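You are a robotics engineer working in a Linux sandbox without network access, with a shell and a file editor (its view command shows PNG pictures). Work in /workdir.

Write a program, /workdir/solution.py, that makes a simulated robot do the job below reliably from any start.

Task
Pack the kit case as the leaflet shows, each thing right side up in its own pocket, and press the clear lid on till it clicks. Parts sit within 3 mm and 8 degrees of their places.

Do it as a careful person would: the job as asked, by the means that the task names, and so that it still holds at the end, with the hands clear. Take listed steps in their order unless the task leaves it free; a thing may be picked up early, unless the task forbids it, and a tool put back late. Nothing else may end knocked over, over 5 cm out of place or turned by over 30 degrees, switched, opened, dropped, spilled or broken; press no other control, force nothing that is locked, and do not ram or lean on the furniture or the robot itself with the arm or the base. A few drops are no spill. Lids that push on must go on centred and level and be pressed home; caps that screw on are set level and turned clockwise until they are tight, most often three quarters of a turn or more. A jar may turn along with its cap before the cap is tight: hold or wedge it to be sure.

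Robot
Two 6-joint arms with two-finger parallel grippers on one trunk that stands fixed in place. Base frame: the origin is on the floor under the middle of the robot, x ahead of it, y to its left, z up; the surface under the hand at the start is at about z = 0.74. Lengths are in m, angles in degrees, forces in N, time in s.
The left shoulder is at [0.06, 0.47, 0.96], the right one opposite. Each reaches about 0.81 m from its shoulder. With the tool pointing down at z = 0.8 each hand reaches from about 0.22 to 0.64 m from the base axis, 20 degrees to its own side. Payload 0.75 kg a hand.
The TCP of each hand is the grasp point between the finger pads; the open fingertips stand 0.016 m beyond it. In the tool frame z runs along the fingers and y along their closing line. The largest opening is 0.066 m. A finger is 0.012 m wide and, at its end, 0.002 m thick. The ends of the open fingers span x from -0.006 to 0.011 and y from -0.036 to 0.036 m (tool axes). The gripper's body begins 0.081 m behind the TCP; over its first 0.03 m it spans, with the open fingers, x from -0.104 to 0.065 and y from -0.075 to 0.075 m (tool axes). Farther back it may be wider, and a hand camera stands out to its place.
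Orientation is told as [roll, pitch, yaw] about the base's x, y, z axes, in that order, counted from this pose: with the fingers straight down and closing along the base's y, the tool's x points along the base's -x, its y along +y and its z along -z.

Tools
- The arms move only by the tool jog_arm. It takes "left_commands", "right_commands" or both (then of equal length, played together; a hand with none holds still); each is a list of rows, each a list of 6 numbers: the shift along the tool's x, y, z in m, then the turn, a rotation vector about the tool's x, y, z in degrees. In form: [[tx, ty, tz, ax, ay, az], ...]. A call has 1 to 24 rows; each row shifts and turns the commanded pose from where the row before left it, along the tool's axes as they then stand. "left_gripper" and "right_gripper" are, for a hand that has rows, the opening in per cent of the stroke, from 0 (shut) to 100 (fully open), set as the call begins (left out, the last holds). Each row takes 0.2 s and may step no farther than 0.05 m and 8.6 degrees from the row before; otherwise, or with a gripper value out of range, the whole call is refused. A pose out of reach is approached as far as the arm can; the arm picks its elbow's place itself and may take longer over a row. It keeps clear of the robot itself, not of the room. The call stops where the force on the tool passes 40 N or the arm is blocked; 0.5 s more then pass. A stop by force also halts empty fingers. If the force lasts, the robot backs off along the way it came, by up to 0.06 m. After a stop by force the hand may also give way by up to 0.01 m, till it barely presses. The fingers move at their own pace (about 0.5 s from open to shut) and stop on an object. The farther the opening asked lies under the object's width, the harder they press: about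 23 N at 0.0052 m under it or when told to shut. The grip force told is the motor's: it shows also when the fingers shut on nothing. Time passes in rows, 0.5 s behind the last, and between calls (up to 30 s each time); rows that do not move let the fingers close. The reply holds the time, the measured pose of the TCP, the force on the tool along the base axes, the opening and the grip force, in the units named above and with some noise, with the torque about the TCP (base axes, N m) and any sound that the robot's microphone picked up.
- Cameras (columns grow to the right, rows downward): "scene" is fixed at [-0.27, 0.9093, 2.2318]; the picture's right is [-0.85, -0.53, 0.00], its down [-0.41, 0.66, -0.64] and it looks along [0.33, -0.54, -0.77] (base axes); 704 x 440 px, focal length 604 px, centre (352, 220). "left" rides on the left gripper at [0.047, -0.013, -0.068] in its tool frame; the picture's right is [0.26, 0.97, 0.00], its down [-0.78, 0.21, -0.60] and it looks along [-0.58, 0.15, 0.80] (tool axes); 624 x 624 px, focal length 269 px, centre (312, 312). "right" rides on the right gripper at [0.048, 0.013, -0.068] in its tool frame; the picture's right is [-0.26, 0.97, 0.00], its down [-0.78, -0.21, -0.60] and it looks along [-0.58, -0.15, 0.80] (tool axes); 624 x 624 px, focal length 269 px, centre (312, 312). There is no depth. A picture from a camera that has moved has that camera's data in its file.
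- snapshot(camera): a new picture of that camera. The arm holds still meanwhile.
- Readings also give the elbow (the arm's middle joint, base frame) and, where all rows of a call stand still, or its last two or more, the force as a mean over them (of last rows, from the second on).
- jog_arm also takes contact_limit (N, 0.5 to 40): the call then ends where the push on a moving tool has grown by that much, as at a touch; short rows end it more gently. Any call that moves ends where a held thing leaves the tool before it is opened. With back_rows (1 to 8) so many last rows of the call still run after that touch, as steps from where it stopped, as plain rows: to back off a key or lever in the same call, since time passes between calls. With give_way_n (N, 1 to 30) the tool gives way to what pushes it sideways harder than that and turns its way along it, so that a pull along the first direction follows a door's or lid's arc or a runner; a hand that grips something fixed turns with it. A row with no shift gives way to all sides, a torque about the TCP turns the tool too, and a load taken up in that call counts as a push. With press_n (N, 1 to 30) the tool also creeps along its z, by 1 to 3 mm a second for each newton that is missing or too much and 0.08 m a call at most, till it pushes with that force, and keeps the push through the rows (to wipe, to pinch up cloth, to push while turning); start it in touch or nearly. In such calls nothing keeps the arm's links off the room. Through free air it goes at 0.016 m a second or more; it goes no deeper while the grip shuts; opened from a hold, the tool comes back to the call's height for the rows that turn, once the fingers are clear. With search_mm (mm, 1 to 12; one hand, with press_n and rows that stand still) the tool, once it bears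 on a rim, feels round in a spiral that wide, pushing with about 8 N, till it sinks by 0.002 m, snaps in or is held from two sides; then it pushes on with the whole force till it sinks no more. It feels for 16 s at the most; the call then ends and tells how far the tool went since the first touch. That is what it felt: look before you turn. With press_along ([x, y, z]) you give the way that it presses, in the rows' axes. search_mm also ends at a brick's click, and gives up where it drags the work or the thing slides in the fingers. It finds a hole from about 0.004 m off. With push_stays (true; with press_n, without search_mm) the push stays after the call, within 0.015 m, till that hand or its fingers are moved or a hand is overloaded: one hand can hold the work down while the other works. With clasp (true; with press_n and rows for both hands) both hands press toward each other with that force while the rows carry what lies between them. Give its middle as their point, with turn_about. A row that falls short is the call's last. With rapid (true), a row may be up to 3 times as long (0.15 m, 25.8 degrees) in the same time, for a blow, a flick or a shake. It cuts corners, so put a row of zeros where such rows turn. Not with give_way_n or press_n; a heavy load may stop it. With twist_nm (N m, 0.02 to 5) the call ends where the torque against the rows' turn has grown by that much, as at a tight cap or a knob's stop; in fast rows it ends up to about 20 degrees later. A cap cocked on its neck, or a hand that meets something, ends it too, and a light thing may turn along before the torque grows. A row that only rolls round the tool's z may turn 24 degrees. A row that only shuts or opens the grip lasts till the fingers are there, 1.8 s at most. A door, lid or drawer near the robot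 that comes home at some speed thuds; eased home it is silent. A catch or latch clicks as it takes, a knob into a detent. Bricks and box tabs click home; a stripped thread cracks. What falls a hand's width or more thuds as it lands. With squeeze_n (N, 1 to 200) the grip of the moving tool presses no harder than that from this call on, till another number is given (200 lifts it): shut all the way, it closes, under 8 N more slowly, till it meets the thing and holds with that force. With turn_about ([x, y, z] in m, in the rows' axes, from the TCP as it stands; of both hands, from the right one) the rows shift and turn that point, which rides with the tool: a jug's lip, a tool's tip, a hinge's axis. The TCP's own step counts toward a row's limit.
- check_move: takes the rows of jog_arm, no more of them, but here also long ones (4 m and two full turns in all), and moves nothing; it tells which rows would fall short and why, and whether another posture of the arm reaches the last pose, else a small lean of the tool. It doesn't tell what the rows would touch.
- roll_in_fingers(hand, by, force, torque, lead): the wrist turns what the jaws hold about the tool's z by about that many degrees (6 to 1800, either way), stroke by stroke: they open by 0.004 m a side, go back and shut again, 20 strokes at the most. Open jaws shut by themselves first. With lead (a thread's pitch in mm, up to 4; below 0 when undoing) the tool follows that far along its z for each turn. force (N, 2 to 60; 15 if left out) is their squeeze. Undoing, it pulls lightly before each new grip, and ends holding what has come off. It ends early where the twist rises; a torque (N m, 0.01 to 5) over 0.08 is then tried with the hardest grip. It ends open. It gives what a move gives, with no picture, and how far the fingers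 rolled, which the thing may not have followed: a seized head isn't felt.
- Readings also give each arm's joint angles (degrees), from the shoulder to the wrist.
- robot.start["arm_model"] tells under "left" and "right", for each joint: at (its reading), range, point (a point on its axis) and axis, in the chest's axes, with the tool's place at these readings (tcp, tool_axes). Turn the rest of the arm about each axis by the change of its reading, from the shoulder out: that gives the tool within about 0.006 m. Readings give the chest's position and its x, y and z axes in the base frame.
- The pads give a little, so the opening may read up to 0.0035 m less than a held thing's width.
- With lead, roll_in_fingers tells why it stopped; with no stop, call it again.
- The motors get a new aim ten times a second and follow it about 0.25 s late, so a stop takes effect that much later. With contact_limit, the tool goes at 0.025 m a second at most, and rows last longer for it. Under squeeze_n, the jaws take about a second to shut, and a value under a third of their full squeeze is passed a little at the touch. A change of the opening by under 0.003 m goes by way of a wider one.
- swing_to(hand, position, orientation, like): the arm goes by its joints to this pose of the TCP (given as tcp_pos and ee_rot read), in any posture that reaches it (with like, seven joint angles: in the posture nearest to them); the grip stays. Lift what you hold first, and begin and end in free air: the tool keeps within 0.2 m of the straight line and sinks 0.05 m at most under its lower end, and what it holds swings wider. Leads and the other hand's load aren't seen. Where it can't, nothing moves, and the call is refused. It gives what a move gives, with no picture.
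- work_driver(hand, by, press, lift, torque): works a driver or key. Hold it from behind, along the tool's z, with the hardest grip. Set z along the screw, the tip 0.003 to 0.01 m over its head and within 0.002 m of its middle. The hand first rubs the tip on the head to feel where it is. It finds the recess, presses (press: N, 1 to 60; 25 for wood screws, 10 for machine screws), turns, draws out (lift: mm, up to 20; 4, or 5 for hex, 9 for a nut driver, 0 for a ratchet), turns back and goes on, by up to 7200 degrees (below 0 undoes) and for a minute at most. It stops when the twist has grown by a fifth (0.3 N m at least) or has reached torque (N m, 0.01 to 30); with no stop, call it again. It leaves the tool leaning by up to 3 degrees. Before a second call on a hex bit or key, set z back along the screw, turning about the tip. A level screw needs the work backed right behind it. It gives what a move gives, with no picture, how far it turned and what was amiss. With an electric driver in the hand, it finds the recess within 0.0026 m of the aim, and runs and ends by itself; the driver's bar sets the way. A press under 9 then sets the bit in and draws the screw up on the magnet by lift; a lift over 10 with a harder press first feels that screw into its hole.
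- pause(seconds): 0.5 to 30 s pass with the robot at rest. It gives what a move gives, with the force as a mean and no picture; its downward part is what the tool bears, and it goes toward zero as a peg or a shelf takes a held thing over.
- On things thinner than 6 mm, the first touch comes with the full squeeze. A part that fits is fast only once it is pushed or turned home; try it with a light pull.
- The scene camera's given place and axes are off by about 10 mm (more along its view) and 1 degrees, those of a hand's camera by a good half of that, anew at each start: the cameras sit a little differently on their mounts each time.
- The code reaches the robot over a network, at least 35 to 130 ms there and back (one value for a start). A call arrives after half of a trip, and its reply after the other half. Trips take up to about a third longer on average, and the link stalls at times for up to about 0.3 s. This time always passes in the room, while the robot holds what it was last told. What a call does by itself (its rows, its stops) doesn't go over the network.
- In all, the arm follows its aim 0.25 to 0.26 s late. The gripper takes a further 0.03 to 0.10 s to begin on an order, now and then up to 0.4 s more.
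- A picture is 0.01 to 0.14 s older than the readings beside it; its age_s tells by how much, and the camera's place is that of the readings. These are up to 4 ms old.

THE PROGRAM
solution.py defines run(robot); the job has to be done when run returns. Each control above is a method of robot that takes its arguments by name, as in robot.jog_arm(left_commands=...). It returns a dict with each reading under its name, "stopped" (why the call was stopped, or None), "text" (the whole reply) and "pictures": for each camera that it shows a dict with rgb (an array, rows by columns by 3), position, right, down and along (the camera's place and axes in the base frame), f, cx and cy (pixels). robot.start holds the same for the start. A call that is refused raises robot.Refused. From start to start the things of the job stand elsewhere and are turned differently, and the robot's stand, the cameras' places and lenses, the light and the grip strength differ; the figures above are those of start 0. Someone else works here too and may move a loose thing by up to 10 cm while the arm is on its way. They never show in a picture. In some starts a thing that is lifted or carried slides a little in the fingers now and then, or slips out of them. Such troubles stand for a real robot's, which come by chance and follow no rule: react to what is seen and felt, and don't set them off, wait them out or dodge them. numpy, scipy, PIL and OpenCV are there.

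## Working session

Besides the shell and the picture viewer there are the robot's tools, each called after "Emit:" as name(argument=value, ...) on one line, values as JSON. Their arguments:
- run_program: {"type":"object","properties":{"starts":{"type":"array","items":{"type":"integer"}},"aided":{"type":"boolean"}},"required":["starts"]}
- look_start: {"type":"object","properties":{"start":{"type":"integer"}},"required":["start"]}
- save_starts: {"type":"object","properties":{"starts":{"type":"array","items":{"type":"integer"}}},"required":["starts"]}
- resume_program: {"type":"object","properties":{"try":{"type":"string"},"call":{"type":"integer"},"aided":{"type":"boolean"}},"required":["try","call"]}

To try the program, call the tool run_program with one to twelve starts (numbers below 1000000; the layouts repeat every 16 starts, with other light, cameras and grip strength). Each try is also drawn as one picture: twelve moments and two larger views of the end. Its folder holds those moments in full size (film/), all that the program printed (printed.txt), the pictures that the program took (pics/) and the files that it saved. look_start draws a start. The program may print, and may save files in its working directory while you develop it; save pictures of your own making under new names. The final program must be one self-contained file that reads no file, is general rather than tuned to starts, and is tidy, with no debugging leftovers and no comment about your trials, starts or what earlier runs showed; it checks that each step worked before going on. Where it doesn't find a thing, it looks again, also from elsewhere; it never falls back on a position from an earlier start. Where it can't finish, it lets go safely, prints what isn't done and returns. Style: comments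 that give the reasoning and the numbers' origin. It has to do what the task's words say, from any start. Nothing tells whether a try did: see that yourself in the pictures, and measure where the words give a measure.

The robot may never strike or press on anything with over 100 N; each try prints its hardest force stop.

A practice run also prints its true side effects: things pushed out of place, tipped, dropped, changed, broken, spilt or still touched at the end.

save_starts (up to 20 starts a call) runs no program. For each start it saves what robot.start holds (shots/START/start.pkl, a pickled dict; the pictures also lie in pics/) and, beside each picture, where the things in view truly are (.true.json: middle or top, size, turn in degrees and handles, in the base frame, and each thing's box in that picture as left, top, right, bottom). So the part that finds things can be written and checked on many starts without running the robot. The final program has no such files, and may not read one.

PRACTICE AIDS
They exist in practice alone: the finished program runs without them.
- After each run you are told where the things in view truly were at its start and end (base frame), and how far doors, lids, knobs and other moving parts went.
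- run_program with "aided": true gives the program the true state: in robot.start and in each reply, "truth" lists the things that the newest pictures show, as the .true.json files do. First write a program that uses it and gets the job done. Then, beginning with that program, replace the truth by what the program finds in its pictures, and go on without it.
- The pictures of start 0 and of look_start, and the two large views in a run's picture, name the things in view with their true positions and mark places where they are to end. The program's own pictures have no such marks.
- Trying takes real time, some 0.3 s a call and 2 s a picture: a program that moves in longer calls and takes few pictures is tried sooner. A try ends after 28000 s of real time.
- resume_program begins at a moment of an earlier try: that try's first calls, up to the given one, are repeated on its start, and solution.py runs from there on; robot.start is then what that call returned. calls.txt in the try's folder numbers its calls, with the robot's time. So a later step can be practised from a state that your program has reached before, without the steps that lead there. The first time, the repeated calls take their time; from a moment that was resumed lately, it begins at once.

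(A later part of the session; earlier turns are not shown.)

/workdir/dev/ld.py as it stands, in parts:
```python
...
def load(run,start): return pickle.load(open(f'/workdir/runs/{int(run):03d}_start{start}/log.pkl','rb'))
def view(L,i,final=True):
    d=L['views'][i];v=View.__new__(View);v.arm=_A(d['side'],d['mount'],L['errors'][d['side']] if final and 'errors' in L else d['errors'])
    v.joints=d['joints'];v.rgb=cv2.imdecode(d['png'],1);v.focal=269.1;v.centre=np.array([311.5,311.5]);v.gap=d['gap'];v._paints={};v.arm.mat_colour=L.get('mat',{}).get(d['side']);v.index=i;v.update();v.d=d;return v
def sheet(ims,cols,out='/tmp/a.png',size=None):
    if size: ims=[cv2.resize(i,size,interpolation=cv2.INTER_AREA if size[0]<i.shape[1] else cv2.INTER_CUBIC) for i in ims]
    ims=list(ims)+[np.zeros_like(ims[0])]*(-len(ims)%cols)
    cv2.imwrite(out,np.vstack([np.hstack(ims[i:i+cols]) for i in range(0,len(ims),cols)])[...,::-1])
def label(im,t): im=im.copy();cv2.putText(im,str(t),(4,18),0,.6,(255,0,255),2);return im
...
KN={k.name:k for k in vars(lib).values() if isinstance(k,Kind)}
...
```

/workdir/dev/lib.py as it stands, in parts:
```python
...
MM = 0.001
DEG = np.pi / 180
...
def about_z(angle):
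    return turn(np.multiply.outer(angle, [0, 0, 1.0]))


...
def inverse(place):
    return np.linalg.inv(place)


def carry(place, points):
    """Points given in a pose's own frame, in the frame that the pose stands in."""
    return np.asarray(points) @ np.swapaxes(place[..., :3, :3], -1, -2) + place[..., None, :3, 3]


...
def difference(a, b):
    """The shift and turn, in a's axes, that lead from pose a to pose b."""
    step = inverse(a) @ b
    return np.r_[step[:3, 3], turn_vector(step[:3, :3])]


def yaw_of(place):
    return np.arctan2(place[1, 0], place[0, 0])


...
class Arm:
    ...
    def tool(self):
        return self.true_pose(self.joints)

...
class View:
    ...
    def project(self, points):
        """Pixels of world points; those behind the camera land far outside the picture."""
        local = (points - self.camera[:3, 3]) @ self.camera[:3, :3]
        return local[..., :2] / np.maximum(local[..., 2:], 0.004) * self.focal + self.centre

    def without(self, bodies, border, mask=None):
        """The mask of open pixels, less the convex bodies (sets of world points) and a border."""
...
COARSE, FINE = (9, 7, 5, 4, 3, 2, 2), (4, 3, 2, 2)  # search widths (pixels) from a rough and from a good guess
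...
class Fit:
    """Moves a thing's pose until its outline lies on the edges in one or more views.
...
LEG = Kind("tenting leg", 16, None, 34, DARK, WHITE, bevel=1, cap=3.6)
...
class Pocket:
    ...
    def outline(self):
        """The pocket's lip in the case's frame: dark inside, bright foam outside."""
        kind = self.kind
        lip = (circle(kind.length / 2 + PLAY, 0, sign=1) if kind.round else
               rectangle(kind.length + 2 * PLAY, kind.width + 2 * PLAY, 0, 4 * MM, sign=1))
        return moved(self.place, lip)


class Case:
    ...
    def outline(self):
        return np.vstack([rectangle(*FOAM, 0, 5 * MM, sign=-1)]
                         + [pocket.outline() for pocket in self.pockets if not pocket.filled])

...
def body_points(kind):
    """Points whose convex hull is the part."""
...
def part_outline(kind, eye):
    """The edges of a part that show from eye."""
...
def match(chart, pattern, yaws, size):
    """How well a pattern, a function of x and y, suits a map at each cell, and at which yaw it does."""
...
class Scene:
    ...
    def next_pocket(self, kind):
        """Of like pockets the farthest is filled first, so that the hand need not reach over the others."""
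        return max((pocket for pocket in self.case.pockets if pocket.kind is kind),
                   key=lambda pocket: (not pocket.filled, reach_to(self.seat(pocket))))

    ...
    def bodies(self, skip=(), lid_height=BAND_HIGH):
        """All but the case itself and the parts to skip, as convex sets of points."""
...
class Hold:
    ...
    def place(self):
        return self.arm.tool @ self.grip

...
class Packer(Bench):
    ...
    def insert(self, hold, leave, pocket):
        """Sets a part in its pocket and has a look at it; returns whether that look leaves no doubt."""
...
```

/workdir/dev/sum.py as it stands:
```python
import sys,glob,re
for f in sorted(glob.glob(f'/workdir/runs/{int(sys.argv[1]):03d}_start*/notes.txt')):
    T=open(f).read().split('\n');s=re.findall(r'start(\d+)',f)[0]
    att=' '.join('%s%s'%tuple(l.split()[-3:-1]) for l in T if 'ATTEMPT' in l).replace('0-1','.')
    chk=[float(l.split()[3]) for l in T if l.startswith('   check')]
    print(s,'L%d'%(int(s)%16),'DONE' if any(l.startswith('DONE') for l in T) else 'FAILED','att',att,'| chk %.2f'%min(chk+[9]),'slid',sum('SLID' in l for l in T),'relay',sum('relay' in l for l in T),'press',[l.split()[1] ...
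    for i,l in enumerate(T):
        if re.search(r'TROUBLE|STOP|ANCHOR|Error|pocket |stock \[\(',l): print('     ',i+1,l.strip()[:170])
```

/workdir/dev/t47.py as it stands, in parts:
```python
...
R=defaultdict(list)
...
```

```bash
cd /workdir && cp dev/final_039.py solution.py; python dev/sum.py 46; grep -A22 "^lid " runs/046_start2003/notes.txt | cut -c1-150; grep -n "find_case" runs/046*/notes.txt | cut -c10-; n=$(grep -n "^tenting leg" runs/046_start2010/notes.txt | head -1 | cut -d: -f1); sed -n "$n,\$p" runs/046_start2010/notes.txt | cut -c1-150 | head -150
```

```text
2003 L3 DONE att 00 00 01 10 00 00 00 00 00 00 00 00 00 01 00 00 00 00 | chk 0.85 slid 1 relay 9 press ['8', '13']
2010 L10 DONE att 00 01 00 00 00 00 00 00 01 00 00 00 10 00 00 42 12 01 00 | chk 0.24 slid 6 relay 3 press ['8']
      293 TROUBLE the tenting leg does not seem to sit in its pocket
      295 pocket tenting leg False -0.02 -0.03 0.14 0.19 [3.6 2.9 8.6]
      296 stock [('tenting leg', 1)]
      299 STOP None
      300 TROUBLE the left arm did not get to its place
      302 pocket ball seat True 0.50 0.59 0.56 0.63 [2.1 -0.5 1.8]
      303 pocket tenting leg False -0.00 0.00 0.11 0.15 [0.3 2.2 3.0]
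      304 stock [('tenting leg', 1)]
      306 STOP None
      307 TROUBLE the left arm did not get to its place
      309 pocket tenting leg False -0.01 -0.02 0.14 0.19 [3.4 2.2 12.2]
      310 stock [('tenting leg', 1)]
      337 TROUBLE the tenting leg does not seem to sit in its pocket
      339 pocket ball seat True 0.51 0.53 0.62 0.62 [-0.0 -0.2 0.8]
      340 pocket ball True 0.55 0.77 0.51 0.66 [-0.8 0.3 2.9]
      341 pocket tenting leg False -0.01 -0.06 0.07 0.20 [1.5 2.1 5.4]
      342 stock [('tenting leg', 1)]
      353 pocket cable tin True 0.54 0.58 0.48 0.49 [-0.4 0.4 -0.6]
      354 pocket ball seat True 0.52 0.52 0.65 0.66 [0.9 -0.9 0.1]
      355 pocket tenting leg False 0.01 0.00 0.16 0.13 [0.3 0.6 6.4]
      356 stock [('tenting leg', 1)]
      367 pocket ball seat True 0.53 0.53 0.62 0.62 [0.1 -0.7 0.4]
      368 pocket ball True 0.54 0.70 0.47 0.57 [-1.3 0.5 2.4]
      369 pocket tenting leg False 0.05 0.01 0.17 0.19 [-1.0 1.8 4.7]
lid right tilt 0 lean 0 cost 1.14  [618.7 -374.9] t 900.70
   sight 210 214 0.90 [0.0 -0.2 1.3] [-0.0 0.0 -0.1]
   sight 211 371 0.89 [-0.1 0.1 -0.1] [-0.0 0.0 0.0]
   off [-0.2 0.1 0.1] held 212 133 0.90 [-0.2 -0.1 0.1] [-0.3 0.1 0.1] gap 15.60
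   move 0.40 False J [38.0 49.4 58.1 1.8 73.1 39.8]
   hand 213 133 0.88 [0.1 -0.0 0.0 -0.1] | 0.88 [0.1 -0.0 0.0 -0.1] gap 15.60
   case 213 203 0.48 [-0.1 -0.3 0.8] [0.0 0.1 -0.1]
   hand 214 94 0.81 [0.2 0.0 0.0 -0.3] | 0.82 [0.2 0.0 0.0 -0.3] gap 15.60
   case 214 278 0.36 [0.6 -1.0 -1.8] [-0.6 -0.0 0.2]
   line [-0.1 -1.7 -0.3] 4.65
   line [0.3 -0.1 -0.1] 4.78
   sink [-0.7 0.1 -2.0] [-12.8, -9.7, -3.7] inside 6.00
   bear 0 [-1.0 0.0 -6.2] [-3.7, -1.7, 2.0]
   hand 215 56 0.83 [-0.0 0.1 0.3 -0.1] | 0.69 [1.7 -0.0 -0.4 -1.5] gap 15.60
   ATTEMPT lid 0 0 5.83
   press 8 [-4.8, -4.2, 9.7] 
   press 13 [-1.7, -2.3, 13.1] snap
DONE 907.90 943.40
start2003/notes.txt:428:find_case 2926 0.66
start2010/notes.txt:294:find_case 1783 0.74
start2010/notes.txt:301:find_case 2156 0.77
start2010/notes.txt:308:find_case 2185 0.77
start2010/notes.txt:338:find_case 2058 0.74
start2010/notes.txt:352:find_case 2303 0.74
start2010/notes.txt:366:find_case 2000 0.68
start2010/notes.txt:518:find_case 2128 0.74
tenting leg left tilt -5 lean 0 cost 0.43  [409.6 307.6] t 486.30
   sight 128 50 0.63 [-0.3 -0.2 -1.6] [-0.0 0.0 0.0]
   sight 129 92 0.61 [-0.4 0.1 1.0] [0.0 0.0 -0.0]
   off [1.1 -1.9 -0.8] held 130 34 0.35 [0.0 1.1 -0.1] [0.1 -0.0 0.0] gap 14.70
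   move 0.30 False J [-60.4 51.3 61.4 0.6 59.5 1.5]
   hand 131 34 0.23 [-0.1 -0.0 -0.0 -0.1] | 0.25 [0.1 -0.0 0.2 -0.7] gap 14.70
   case 131 80 0.83 [-0.3 -0.5 1.9] [-0.2 0.3 0.1]
   hand 132 12 0.89 [-0.1 -0.0 -0.0 -0.1] | 0.89 [0.0 0.0 -0.2 0.0] gap 14.70
   case 132 104 0.83 [0.1 0.1 1.5] [-0.2 0.2 0.0]
   line [-0.8 -3.2 0.0] 3.22
   line [-0.2 0.8 0.0] 4.74
   line [0.4 -0.8 0.0] 4.54
   sink [0.9 -0.7 -2.0] [-0.9, 2.3, -1.7] inside 6.00
   bear 0 [0.3 0.2 -3.5] [-2.1, 2.7, 8.1]
   bear 1 [1.2 0.0 -3.7] [-1.5, 2.1, 9.5]
   bear 2 [3.1 0.2 -4.7] [-3.9, 7.1, 7.4]
   bear 3 [3.1 0.1 -4.9] [2.2, -3.1, 12.6]
   hand 133 34 0.19 [0.4 0.1 0.3 0.4] | 0.37 [-3.0 0.0 -2.5 11.7] gap 14.70
   case 133 67 0.73 [0.0 0.1 0.4] [-0.1 0.1 -0.1]
   hand 134 13 0.47 [-0.0 0.1 -0.1 0.1] | 0.72 [0.3 -0.0 -2.8 4.8] gap 14.70
   SLID
   case 134 104 0.89 [-0.2 -0.2 2.1] [-0.2 0.4 0.0]
   line [0.8 0.6 0.0] 3.02
   line [0.7 0.3 0.0] 2.95
   line [-0.3 -1.4 0.0] 2.63
   sink [-0.9 -0.3 -3.8] [-1.5, 1.2, -1.0] inside 6.00
   bear 0 [-0.3 0.3 -6.2] [-0.2, 1.1, 7.7]
   hand 135 11 0.85 [-0.0 -0.0 0.0 -0.0] | 0.85 [-0.0 -0.0 0.1 -0.1] gap 14.70
   ATTEMPT tenting leg 1 0 5.97
   deep [1.7 0.0 -6.1] 11.00
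   spare 14.00
   case 136 78 0.82 [0.1 0.1 1.1] [-0.1 0.2 0.0]
   check 136 50 0.24 0.19 [0.9 0.0 -0.0] [0.0 0.1 0.0]
TROUBLE the tenting leg does not seem to sit in its pocket 
find_case 1783 0.74
   pocket tenting leg False -0.02 -0.03 0.14 0.19 [3.6 2.9 8.6]
   stock [('tenting leg', 1)]
   fallen tenting leg [153, 154, 155, 156] [372.0 370.0 806.0] [380.7 385.7 809.1] lean 89.85 close 0.17 top [0.5 0.5] merit 0.15 other 0.13
   fallen tenting leg [157, 158, 159, 160] [322.0 366.0 774.0] [315.2 360.9 758.3] lean 64.85 close 0.17 top [0.6 0.7] merit 0.16 other 0.15
   STOP None  
TROUBLE the left arm did not get to its place 
find_case 2156 0.77
   pocket ball seat True 0.50 0.59 0.56 0.63 [2.1 -0.5 1.8]
   pocket tenting leg False -0.00 0.00 0.11 0.15 [0.3 2.2 3.0]
   stock [('tenting leg', 1)]
   fallen tenting leg [179, 180, 181, 182] [346.0 370.0 806.0] [354.1 358.2 815.3] lean 99.55 close 0.17 top [1.0 1.0] merit 0.17 other 0.13
   STOP None  
TROUBLE the left arm did not get to its place 
find_case 2185 0.77
   pocket tenting leg False -0.01 -0.02 0.14 0.19 [3.4 2.2 12.2]
   stock [('tenting leg', 1)]
   fallen tenting leg [201, 202, 203, 204] [362.0 370.0 806.0] [355.9 363.5 802.0] lean 104.70 close 0.14 top [1.0 1.0] merit 0.14 other 0.14
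   fallen tenting leg [205, 206, 207, 208] [190.0 316.0 750.0] [176.7 300.6 743.6] lean 58.67 close 0.21 top [1.0 1.0] merit 0.21 other 0.19
   fallen tenting leg [209, 210, 211, 212] [332.0 366.0 806.0] [345.4 371.9 791.1] lean 78.07 close 0.24 top [1.0 0.4] merit 0.24 other 0.23
   fallen tenting leg [213, 214, 215, 216] [536.0 388.0 750.0] [521.4 395.8 742.9] lean 92.84 close 0.27 top [0.7 0.6] merit 0.27 other 0.25
tenting leg left tilt -5 lean 0 cost 0.46  [549.0 234.8] t 870.70
   sight 217 61 0.78 [-0.3 0.1 -0.8] [-0.0 0.0 0.0]
   sight 218 106 0.69 [0.3 0.0 -0.5] [0.0 0.0 -0.0]
   sight 219 160 0.70 [-0.2 0.0 0.4] [0.0 0.0 -0.0]
   off [-0.9 0.2 -1.4] held 220 31 0.42 [0.3 1.0 0.2] [0.0 0.1 -0.0] gap 14.60
   move 0.30 False J [-60.5 51.1 61.8 0.7 59.3 1.3]
   hand 221 32 0.83 [-0.2 -0.2 0.1 0.4] | 0.78 [-0.2 -0.1 -0.2 0.9] gap 14.60
   case 221 64 0.75 [-0.8 -0.7 2.5] [-0.3 0.4 0.0]
   hand 222 11 0.63 [0.1 -0.0 0.0 0.0] | 0.98 [0.3 -0.0 1.7 -2.1] gap 14.70
   SLID
   case 222 102 0.76 [0.0 -0.0 2.3] [-0.2 0.3 0.0]
   line [-0.0 -0.8 0.0] 11.45
   line [0.1 0.1 0.0] 11.31
   sink [-2.2 -0.3 -2.7] [6.2, -11.7, 9.3] inside 6.00
   bear 0 [-5.1 0.4 -10.3] [-1.3, 1.2, 14.0]
   hand 223 9 0.20 [0.0 0.0 0.0 0.0] | 0.34 [0.1 0.0 -1.0 1.3] gap 14.70
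   ATTEMPT tenting leg 0 0 10.75
   deep [-5.7 0.7 -10.7] 11.00
   eased 0.75 [-5.7 0.4 -10.2]
   spare 14.00
   case 224 31 0.94 [0.3 0.1 0.4] [-0.0 0.1 0.0]
   check 224 48 0.35 0.28 [0.9 -0.2 0.0] [0.0 0.1 0.0]
TROUBLE the tenting leg does not seem to sit in its pocket 
find_case 2058 0.74
   pocket ball seat True 0.51 0.53 0.62 0.62 [-0.0 -0.2 0.8]
   pocket ball True 0.55 0.77 0.51 0.66 [-0.8 0.3 2.9]
   pocket tenting leg False -0.01 -0.06 0.07 0.20 [1.5 2.1 5.4]
   stock [('tenting leg', 1)]
   fallen tenting leg [241, 242, 243, 244] [366.0 -28.0 766.0] [356.7 -18.3 772.1] lean 49.52 close 0.63 top [1.0 0.4] merit 0.63 other 0.22
   righting 14.00 0.43 0.64 0.00 to lean 0.00 tilt -30.00 span 16.00
tenting leg right tilt 16 lean 50 cost 1.06 relay [348.0 -8.8] t 974.80
   sight 245 75 0.88 [-1.3 -0.3 0.4] [-1.1 0.3 -0.0]
   sight 246 147 0.86 [0.2 0.0 -0.3] [0.0 0.2 0.0]
   off [0.0 0.2 1.0] held 247 53 0.73 [-0.4 0.2 0.0] [-0.0 -0.2 0.0] gap 14.70
   righting 14.00 0.00 0.73 0.00 to lean 0.00 tilt -29.97 span 16.00
   move 0.73 [390.0 60.0] J [60.3 50.9 70.9 -17.3 33.5 29.7]
   down [1.2 1.8 1.0] [0.0 -0.3 -0.2]
find_case 2303 0.74
   pocket cable tin True 0.54 0.58 0.48 0.49 [-0.4 0.4 -0.6]
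   pocket ball seat True 0.52 0.52 0.65 0.66 [0.9 -0.9 0.1]
   pocket tenting leg False 0.01 0.00 0.16 0.13 [0.3 0.6 6.4]
   stock [('tenting leg', 1)]
   fallen tenting leg [265, 266, 267, 268] [314.0 58.0 750.0] [309.8 67.6 748.5] lean 90.65 close 0.67 top [1.0 0.3] merit 0.67 other 0.29
   righting 14.00 1.35 1.80 0.00 to lean 0.00 tilt 50.00 span 16.00
tenting leg right tilt -41 lean 91 cost 3.15 relay [302.7 83.0] t 1077.70
   sight 269 73 0.88 [-0.3 -0.7 0.5] [-0.3 -0.6 0.0]
   sight 270 133 0.86 [-0.1 0.3 0.2] [0.4 0.0 -0.0]
   off [-0.1 -0.1 -0.9] held 271 33 0.80 [0.3 0.4 0.1] [0.0 -0.0 -0.0] gap 14.50
   righting 14.00 0.00 1.85 0.00 to lean 0.00 tilt 50.10 span 16.00
   move 1.85 [390.0 -540.0] J [-35.6 39.8 106.4 39.0 76.8 30.9]
   down [0.1 -0.5 1.3] [0.3 -0.1 -0.0]
find_case 2000 0.68
   pocket ball seat True 0.53 0.53 0.62 0.62 [0.1 -0.7 0.4]
   pocket ball True 0.54 0.70 0.47 0.57 [-1.3 0.5 2.4]
   pocket tenting leg False 0.05 0.01 0.17 0.19 [-1.0 1.8 4.7]
   stock []
tenting leg right tilt 0 lean 0 cost 0.32  [390.4 -539.2] t 1169.00
   sight 289 52 0.76 [-0.8 0.1 0.9] [0.0 0.0 0.0]
   sight 290 106 0.72 [-0.0 0.1 0.3] [0.0 -0.0 -0.0]
   off [-1.6 0.5 -1.0] held 291 39 0.56 [0.7 0.0 -0.1] [0.1 0.3 -0.0] gap 14.50
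   move 0.24 False J [57.3 50.8 62.7 -1.8 69.7 0.8]
   hand 292 40 0.79 [0.2 0.2 -0.3 0.0] | 0.83 [0.5 0.0 -0.8 0.2] gap 14.70
   case 292 126 0.85 [0.3 -0.1 -0.1] [-0.2 -0.0 -0.1]
   hand 293 22 0.88 [0.1 0.2 -0.2 0.2] | 0.93 [0.6 0.0 -0.9 -0.0] gap 14.70
   case 293 234 0.89 [-0.1 0.0 -0.2] [-0.2 0.3 0.1]
   line [0.1 -0.1 0.0] 3.70
   sink [-1.0 0.3 -3.4] [9.5, 12.8, -1.0] inside 6.00
   bear 0 [-1.2 -0.0 -8.8] [-8.1, -13.7, 2.6]
   hand 294 20 0.92 [0.0 0.1 -0.1 0.1] | 0.96 [0.4 0.0 -0.7 0.2] gap 14.70
   ATTEMPT tenting leg 0 0 8.68
   deep [0.2 0.5 -11.5] 11.00
   eased 1.54 [0.2 0.4 -11.2]
   spare 14.00
   case 295 119 0.90 [0.1 -0.1 -0.0] [-0.1 0.2 0.2]
   check 295 41 0.95 0.92 [-0.6 0.5 0.1] [0.1 -0.1 -0.0]
tenting leg left tilt -10 lean 0 cost 0.96  [392.2 60.8] t 1199.30
   sight 296 51 0.64 [-1.1 -0.5 -1.1] [0.0 0.0 -0.0]
   sight 297 100 0.63 [-0.6 0.6 1.7] [0.0 0.0 0.0]
   off [0.8 -0.0 -1.5] held 298 35 0.55 [0.2 0.4 -0.0] [-0.0 0.1 -0.0] gap 14.70
   move 0.81 False J [-60.9 53.4 57.7 -3.1 56.9 22.3]
   hand 299 34 0.65 [0.0 -0.4 0.1 0.3] | 0.63 [0.5 -0.0 -1.4 1.6] gap 14.70
   case 299 87 0.84 [-1.0 -0.6 1.1] [-0.1 0.1 -0.2]
   hand 300 13 0.67 [0.0 0.1 -0.1 0.2] | 0.68 [0.0 0.0 -0.4 0.9] gap 14.70
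   case 300 149 0.96 [-0.0 0.1 1.6] [-0.3 0.2 0.0]
   line [-0.1 0.2 0.0] 4.19
   sink [-1.2 -0.8 -1.3] [-5.4, 9.5, -2.6] inside 6.00
   bear 0 [-0.2 -0.2 -2.3] [-7.2, 16.5, 6.7]
   bear 1 [0.3 0.0 -2.5] [-0.6, 0.0, 10.1]
   bear 2 [0.6 -0.5 -3.2] [-0.1, -1.2, 8.6]
   bear 3 [0.6 -0.6 -3.2] [-1.0, 2.6, 12.7]
   hand 301 33 0.24 [0.3 -0.1 0.3 0.4] | 0.31 [-5.5 -0.0 2.7 8.6] gap 14.70
   case 301 77 0.82 [0.1 0.0 1.1] [-0.1 0.1 -0.0]
   hand 302 12 0.74 [0.3 0.1 0.3 0.3] | 0.73 [0.1 0.0 -0.9 4.3] gap 14.70
   case 302 116 0.87 [-0.0 -0.0 1.1] [-0.1 0.1 0.0]
   line [0.8 -1.6 0.0] 4.42
```

```bash
cd /workdir && cat > dev/t75.py <<'E'
import sys;sys.path.insert(0,'/workdir/dev')
from ld import *
L=load(int(sys.argv[1]),int(sys.argv[2]));ims=[]
for i in map(int,sys.argv[3:]):
    v=view(L,i);st=L['views'][i+1]['state'] if 'hold' in L['views'][i+1]['state'] else L['views'][i]['state']
    im=cv2.resize(v.rgb[130:370,200:440],(480,480),interpolation=cv2.INTER_CUBIC)
    if 'hold' in st and v.gap<.06:
        kind=KN[st['hold'][0]];P=v.tool@st['hold'][1]
        for p in (v.project(carry(P,part_outline(kind,(inverse(P)@v.camera)[:3,3])[:,:3]))-[200,130]+.5)*2-.5:
            x,y=p.round().astype(int)
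            if 0<=x<480 and 0<=y<480: im[y:y+1,x:x+1]=(255,0,255)
    ims.append(label(im,i))
sheet(ims,4,size=(400,400))
E
python dev/t75.py 46 2010 130 131 132 133 134 135 136 221 222 223 224 301
```

```text
(no output)
```

View /tmp/a.png

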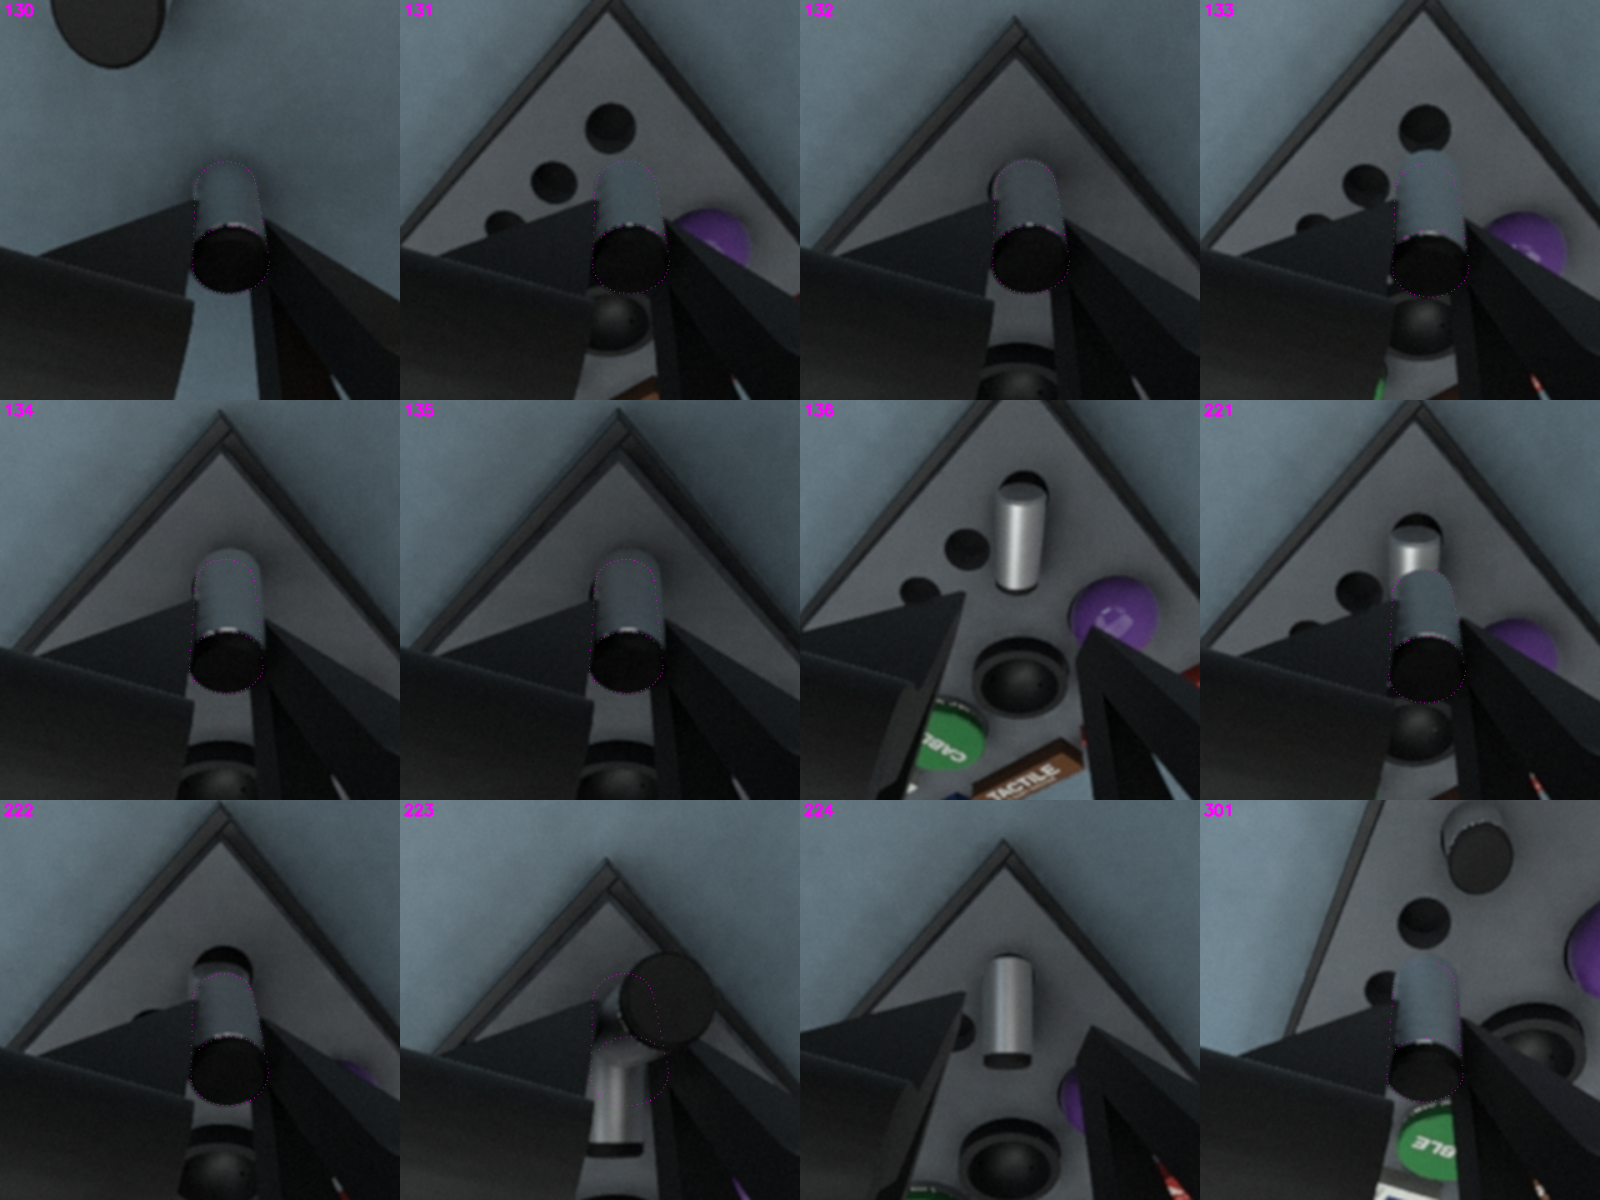

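```bash
cd /workdir && cat > dev/t76.py <<'E'
import glob,re,sys,numpy as np
rows=[]
for f in sorted(glob.glob('/workdir/runs/0[3-4]*/notes.txt')):
    kind=None;R={}
    for l in open(f):
        m=re.match(r'(\S.*) (left|right) tilt (-?\d+) lean (\d+)',l)
        if m: kind,side,lean=m[1],m[2],int(m[4])
        if l.startswith('   off') and lean<3:
            v=re.findall(r'\[(.*?)\]',l);d=list(map(float,v[1].split()));c=float(l.split('held')[1].split()[2])
            R.setdefault(side,[]).append((kind,d[1],c))
    for side,r in R.items():
        legs=[(x[1],x[2]) for x in r if 'leg' in x[0]];oth=[x[1] for x in r if 'leg' not in x[0] and x[0]!='lid']
        if legs and len(oth)>1: print(f.split('/')[-2],side,'others %.1f +- %.1f (%d)'%(np.median(oth),np.std(oth),len(oth)),'legs',' '.join('%.1f(%.2f)'%x for x in legs))
E
python dev/t76.py; n=$(grep -n "^tenting leg left tilt -10" runs/046_start2010/notes.txt | head -1 | cut -d: -f1); sed -n "$((n+17)),\$p" runs/046_start2010/notes.txt | grep -v "   line\|   case" | cut -c1-130 | head -90
```

```text
030_start76 right others 0.6 +- 0.1 (9) legs 0.9(0.79)
030_start76 left others -0.5 +- 0.0 (6) legs -0.2(0.66) -0.4(0.68) -0.5(0.70)
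030_start77 left others 0.8 +- 0.1 (5) legs 0.8(0.74) 0.6(0.88) 0.8(0.85) 0.8(0.80)
030_start79 right others -0.3 +- 0.1 (10) legs -0.3(0.70)
030_start79 left others 0.3 +- 0.1 (6) legs 0.4(0.72) 0.5(0.73) -0.0(0.87)
033_start100 right others 0.1 +- 0.1 (10) legs -0.0(0.54)
033_start100 left others -0.4 +- 0.1 (7) legs -0.3(0.76) -0.3(0.85) -0.3(0.66)
033_start103 right others 0.3 +- 0.3 (10) legs 0.3(0.62) 0.2(0.76) 0.3(0.82)
033_start103 left others -0.5 +- 0.1 (6) legs -0.4(0.71)
033_start96 left others 0.1 +- 0.1 (7) legs 0.2(0.65) 0.2(0.84) 0.1(0.63)
033_start96 right others 0.3 +- 0.2 (7) legs 0.4(0.47)
033_start99 right others -0.2 +- 0.1 (11) legs -0.1(0.50) -0.2(0.48) -0.2(0.52) -0.2(0.51)
033_start99 left others -0.1 +- 0.1 (6) legs 0.1(0.72) 0.2(0.71) -0.0(0.65) 0.0(0.77)
035_start1010 right others -0.2 +- 0.1 (7) legs -0.1(0.86)
035_start1010 left others -0.4 +- 0.1 (7) legs -0.5(0.90) -0.4(0.80) -0.3(0.83)
037_start1005 right others -0.2 +- 0.2 (11) legs -0.4(0.61)
037_start1005 left others 0.6 +- 0.1 (4) legs 0.8(0.69) 0.6(0.64) 0.5(0.83) 0.4(0.85)
037_start1010 right others 0.0 +- 0.1 (7) legs -0.0(0.83)
037_start1010 left others -0.5 +- 0.0 (7) legs -0.5(0.88) -0.5(0.78) -0.5(0.80)
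038_start1005 right others -0.2 +- 0.2 (9) legs -0.1(0.47) -0.0(0.64)
038_start1005 left others 0.6 +- 0.1 (4) legs 0.4(0.62) 0.8(0.63) 0.4(0.81) 0.2(0.82)
038_start1010 right others -0.1 +- 0.1 (7) legs -0.2(0.85)
038_start1010 left others -0.6 +- 0.1 (7) legs -0.5(0.76) -0.5(0.90) -0.6(0.86) -0.5(0.80) -0.5(0.81)
045_start2011 right others 0.3 +- 0.2 (8) legs 0.4(0.86)
045_start2011 left others -0.6 +- 0.1 (6) legs -0.5(0.83) -0.4(0.72) -0.5(0.81)
046_start2003 right others 0.0 +- 0.3 (11) legs -0.1(0.62) -0.0(0.62) -0.1(0.62) -0.1(0.65)
046_start2003 left others 0.1 +- 0.3 (6) legs -0.2(0.57) 0.0(0.63) 0.2(0.77) 0.1(0.80)
046_start2010 right others 0.0 +- 0.3 (9) legs 0.0(0.56)
046_start2010 left others 0.6 +- 0.1 (4) legs 1.1(0.35) 1.0(0.42) 0.4(0.55) 1.1(0.53) 0.4(0.65)
   hand 302 12 0.74 [0.3 0.1 0.3 0.3] | 0.73 [0.1 0.0 -0.9 4.3] gap 14.70
   sink [-1.3 -0.3 -1.2] [-8.2, 14.5, -1.0] inside 6.00
   bear 0 [0.1 0.2 -1.9] [-7.8, 14.3, 7.0]
   bear 1 [0.3 0.2 -2.0] [-0.5, 1.4, 8.8]
   bear 2 [0.6 0.1 -2.0] [-7.8, 13.3, 6.2]
   bear 3 [0.8 0.2 -2.2] [-8.2, 15.1, 11.7]
   hand 303 33 0.12 [0.2 -0.1 0.2 0.2] | 0.31 [0.2 -0.0 -1.5 5.5] gap 14.70
   hand 304 13 0.57 [0.4 0.2 0.3 0.4] | 0.64 [0.0 0.0 -1.2 5.3] gap 14.70
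   sink [1.8 -0.8 -2.8] [6.4, -11.8, -0.3] inside 6.00
   bear 0 [2.1 -0.5 -3.2] [-10.5, 17.3, 7.8]
   bear 1 [2.4 -0.2 -3.4] [-6.8, 9.5, 9.6]
   bear 2 [2.8 -0.1 -3.8] [0.6, -1.4, 10.4]
   bear 3 [3.0 -0.1 -3.8] [1.7, -3.1, 13.7]
   hand 305 33 0.08 [-0.0 -0.1 -0.0 0.0] | 0.35 [-3.0 0.0 0.8 8.0] gap 14.70
   SLID
   hand 306 13 0.72 [-0.0 -0.0 -0.0 -0.0] | 0.72 [0.0 0.0 -0.1 -0.0] gap 14.70
   sink [-2.6 -0.1 -2.4] [-4.6, 7.2, -1.5] inside 6.00
   bear 0 [-1.1 0.7 -2.4] [-4.5, 6.2, 8.9]
   bear 1 [-1.1 0.6 -2.5] [-8.2, 12.8, 8.0]
   bear 2 [-0.5 0.3 -2.7] [-3.8, 4.9, 8.2]
   bear 3 [-0.6 0.1 -2.8] [-2.1, 4.8, 14.1]
   hand 307 34 0.43 [-0.3 0.2 -0.0 0.1] | 0.67 [-0.8 -0.0 -0.2 2.9] gap 14.70
   SLID
   hand 308 14 0.71 [-0.0 0.0 0.0 -0.0] | 0.71 [-0.1 0.0 0.0 -0.0] gap 14.70
   sink [1.0 2.3 0.1] [0.5, -1.6, 0.9] inside 6.00
   bear 0 [0.1 1.3 -0.7] [-2.6, 4.8, 6.1]
   bear 1 [0.0 0.4 -4.8] [-6.4, 9.8, 3.6]
   bear 2 [-1.3 0.1 -10.3] [-4.9, 4.1, 1.8]
   hand 309 9 0.97 [-0.0 0.0 0.1 -0.1] | 0.99 [-0.1 -0.0 0.2 -0.3] gap 14.70
   ATTEMPT tenting leg 4 2 10.15
   deep [-1.3 0.3 -10.1] 11.00
   spare 14.00
   check 310 54 0.87 0.80 [0.1 0.3 -0.8] [-0.2 0.4 0.0]
tenting leg left tilt -10 lean 0 cost 1.67  [360.2 299.8] t 1286.00
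   sight 311 50 0.62 [1.0 -0.3 -1.4] [0.0 0.0 -0.0]
   sight 312 110 0.67 [-0.6 0.1 0.9] [0.0 0.0 -0.0]
   sight 313 158 0.66 [0.0 0.1 0.1] [0.0 0.0 -0.0]
   off [-0.4 -0.0 -0.4] held 314 35 0.53 [1.1 1.1 0.2] [0.0 0.2 -0.0] gap 14.60
   move 1.13 False J [-62.2 58.6 47.0 -2.9 61.9 20.8]
   hand 315 35 0.57 [-0.1 -0.2 0.1 0.2] | 0.57 [0.0 -0.1 -0.4 0.9] gap 14.60
   hand 316 13 0.67 [0.0 -0.1 0.0 0.1] | 0.67 [-0.0 -0.0 -0.0 0.3] gap 14.60
   sink [-0.7 -0.7 -2.5] [-0.1, -0.2, 0.2] inside 6.00
   bear 0 [1.3 -0.1 -3.0] [-7.5, 10.5, 4.0]
   bear 1 [1.3 -0.1 -3.0] [-7.9, 16.5, 7.1]
   bear 2 [1.7 0.0 -3.5] [8.5, -16.5, 10.6]
   bear 3 [1.9 -0.1 -3.9] [1.3, -0.8, 12.0]
   hand 317 34 0.22 [0.4 0.1 0.4 0.3] | 0.48 [-2.3 -0.0 0.6 6.8] gap 14.70
   SLID
   hand 318 13 0.74 [0.0 0.0 0.0 -0.0] | 0.75 [0.0 0.0 0.1 -0.2] gap 14.70
   sink [-0.9 -0.0 -2.4] [-4.7, 6.6, -1.9] inside 6.00
   bear 0 [1.1 0.6 -3.2] [-6.8, 11.7, 5.9]
   bear 1 [1.2 0.6 -3.4] [-4.1, 7.4, 7.4]
   bear 2 [0.6 0.4 -7.5] [2.6, -2.9, 3.9]
   hand 319 9 0.56 [0.0 0.0 0.0 0.0] | 0.94 [0.1 -0.0 0.9 -2.7] gap 14.70
   SLID
   ATTEMPT tenting leg 1 2 6.56
   deep [1.0 0.9 -8.4] 11.00
   spare 14.00
   check 320 52 0.85 0.80 [-0.1 0.2 -0.5] [-0.1 0.3 -0.0]
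tenting leg left tilt -15 lean 0 cost 3.05  [307.4 327.5] t 1327.60
   sight 321 56 0.68 [0.4 -1.0 -1.1] [0.0 0.0 0.0]
   sight 322 119 0.75 [-0.2 0.9 1.4] [0.0 0.0 0.0]
   sight 323 180 0.76 [0.0 0.0 0.0] [0.0 0.0 0.0]
   off [0.1 -1.1 0.1] held 324 37 0.65 [-0.2 0.4 0.2] [0.0 0.0 0.0] gap 14.70
   move 1.83 False J [-63.0 62.2 40.6 -4.6 60.1 20.5]
   hand 325 37 0.77 [-0.2 -0.1 -0.1 0.1] | 0.82 [-0.1 -0.0 -0.5 1.3] gap 14.70
   hand 326 15 0.63 [0.0 0.0 -0.0 0.1] | 0.71 [-0.1 0.0 -0.3 1.2] gap 14.70
   sink [-0.3 -0.6 -0.9] [6.6, -14.6, 4.5] inside 6.00
   bear 0 [0.5 -0.1 -4.3] [5.0, -10.3, 4.9]
   bear 1 [0.6 -0.1 -8.8] [-13.1, 24.4, 4.1]
   hand 327 9 0.77 [0.0 0.1 -0.0 0.1] | 0.85 [-0.4 0.0 -0.3 1.6] gap 14.70
   ATTEMPT tenting leg 0 1 8.94
   deep [0.6 0.0 -11.6] 11.00
   eased 1.63 [2.2 0.1 -6.0]
   spare 14.00
   check 328 42 0.86 0.79 [0.8 0.4 -0.2] [-0.0 0.3 0.0]
find_case 2128 0.74
   stock []
lid right tilt 0 lean 0 cost 0.70  [532.5 -413.2] t 1406.00
   sight 345 212 0.87 [-1.0 0.8 0.1] [-0.0 -0.0 -0.0]
   sight 346 390 0.92 [0.0 -0.1 -0.2] [-0.0 -0.0 0.0]
   off [-0.7 -0.5 -1.3] held 347 139 0.86 [0.3 0.1 0.3] [-0.2 0.0 -0.1] gap 15.70
   move 0.24 False J [44.9 38.2 79.5 -1.7 66.0 -41.7]
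   hand 348 139 0.88 [0.0 -0.1 0.0 0.0] | 0.88 [0.0 -0.1 0.0 0.0] gap 15.70
   hand 349 95 0.86 [-0.1 -0.1 0.2 -0.1] | 0.86 [-0.1 -0.1 0.2 -0.1] gap 15.70
   sink [-0.3 0.4 -3.6] [7.8, 7.9, -1.4] inside 6.00
   bear 0 [0.1 0.1 -8.4] [-3.0, -2.0, 2.8]
   hand 350 52 0.75 [0.0 -0.1 -0.1 0.2] | 0.76 [0.0 -0.0 -0.1 0.2] gap 15.70
   ATTEMPT lid 0 0 8.89
   press 8 [-3.6, -1.8, 11.0] snap
```

```bash
cd /workdir && cat > dev/t77.py <<'E'
import sys;sys.path.insert(0,'/workdir/dev')
from ld import *
L=load(46,2010);ims=[]
print({s:(e[:6]/DEG,e[6:9]/MM,e[9:12]/DEG,e[12:15]/MM,e[15:]/DEG) for s,e in L['errors'].items()})
for idx in ([131,132],[299,300],[301,302],[303,304],[307,308],[315,316],[317,318],[325,326]):
    V=[view(L,i) for i in idx];st=L['views'][idx[-1]]['state'];sc=Scene();case=sc.case;case.place=st['case']
    for p,f in zip(case.pockets,st['filled']):p.filled=f
    nx=L['views'][idx[-1]+1]['state'];grip=st['hold'][1]
    hide=lambda v:[carry(v.tool@grip,body_points(LEG))]
    own=case.outline();pk=sc.next_pocket(LEG)
    a=Fit(V,[v.without(sc.bodies()+hide(v),3) for v in V],lambda e:own,case.place,[3*MM,3*MM,MM,.3*DEG,.3*DEG,DEG],COARSE)
    b=Fit(V,[v.without(sc.bodies()+hide(v),3) for v in V],lambda e:own,a.place,[3*MM,3*MM,5*MM,2*DEG,2*DEG,DEG],FINE)
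    c=Fit(V,[v.without(hide(v),3) for v in V],case.packed_outline,a.place,[3*MM,3*MM,5*MM,2*DEG,2*DEG,DEG],FINE)
    one=[Fit([v],[v.without(hide(v),3)],case.packed_outline,a.place,[3*MM,3*MM,5*MM,2*DEG,2*DEG,DEG],FINE) for v in V]
    T=V[-1].tool;R=about_z(yaw_of(T@grip))
    m=lambda f:((f.place@pk.place)[:3,3]-(a.place@pk.place)[:3,3])@R/MM
    print(idx,a.hits,b.hits,c.hits,'free',m(b),'packed',m(c),'singles',m(one[0]),m(one[1]),'tilt',difference(case.place,c.place)[2:]*[1e3,57,57,57])
    if idx[0] in(131,299,301,315):
      for v in V:
        im=cv2.resize(np.clip(v.rgb[110:370,180:440]*1.8,0,255).astype(np.uint8),(780,780),interpolation=cv2.INTER_CUBIC)
        P=v.tool@grip
        for pts,col in((carry(a.place,own[:,:3]),(0,255,0)),(carry(P,part_outline(LEG,(inverse(P)@v.camera)[:3,3])[:,:3]),(255,0,255))):
          for p in (v.project(pts)-[180,110]+.5)*3-.5:
            x,y=p.round().astype(int)
            if 0<=x<780 and 0<=y<780: im[y:y+2,x:x+2]=col
        ims.append(label(im,v.index))
sheet(ims[2:6],2)
E
python dev/t77.py
```

```text
{'left': (array([ 1.35,  0.63, -0.01, -1.33,  2.52,  0.54]), array([0.66, 1.65, 0.8 ]), array([-0.05, -0.46,  0.08]), array([ -7.28,   2.81, -10.98]), array([-0.75, -0.34, -0.16])), 'right': (array([ 0.37,  0.01,  0.12,  1.86, -3.52, -2.56]), array([-0.66, -1.65,  0.19]), array([-0.02, -0.1 ,  0.02]), array([0.33, 2.69, 1.36]), array([ 0.14,  0.24, -0.02]))}
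[131, 132] 104 104 183 free [-0.21 -0.09  1.18] packed [-0.24 -0.03  1.36] singles [-0.54  0.09  3.19] [ 0.6   0.25 -2.64] tilt [ 1.57 -0.12  0.94  0.07]
[299, 300] 153 150 498 free [ 0.   -0.04  0.07] packed [-0.12  0.06 -0.69] singles [-0.11 -0.03 -0.62] [-0.17  0.12 -0.7 ] tilt [ 1.17 -0.54 -0.2  -0.14]
[301, 302] 122 124 497 free [-0.07 -0.11  1.12] packed [-0.18  0.09  0.14] singles [-0.15  0.09  0.14] [-0.25  0.05  0.19] tilt [ 1.27 -0.53 -0.22 -0.15]
[303, 304] 136 128 481 free [-0.05  0.    0.2 ] packed [-0.26  0.04 -0.63] singles [-0.3  -0.03 -0.71] [-0.1   0.17 -0.75] tilt [ 1.52 -0.58 -0.2  -0.17]
[307, 308] 122 128 436 free [-0.   -0.08  0.96] packed [-0.34  0.05  1.36] singles [-0.24  0.15  1.24] [-0.39  0.    1.41] tilt [ 0.97 -0.88 -0.49 -0.21]
[315, 316] 111 109 604 free [ 0.03 -0.01  0.05] packed [-0.28  0.05 -0.43] singles [-0.23  0.1  -0.91] [-0.3   0.04 -0.34] tilt [ 1.07 -0.25 -0.31 -0.16]
[317, 318] 99 98 567 free [ 0.03 -0.01  0.02] packed [-0.29  0.04 -0.6 ] singles [-0.29  0.09 -1.07] [-0.32 -0.02 -0.35] tilt [ 0.92 -0.29 -0.33 -0.26]
[325, 326] 67 70 563 free [-0.16 -0.    0.32] packed [-0.02 -0.08 -0.35] singles [ 0.03  0.12 -0.51] [-0.14 -0.38 -0.04] tilt [ 0.46 -0.05 -0.56 -0.41]
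```

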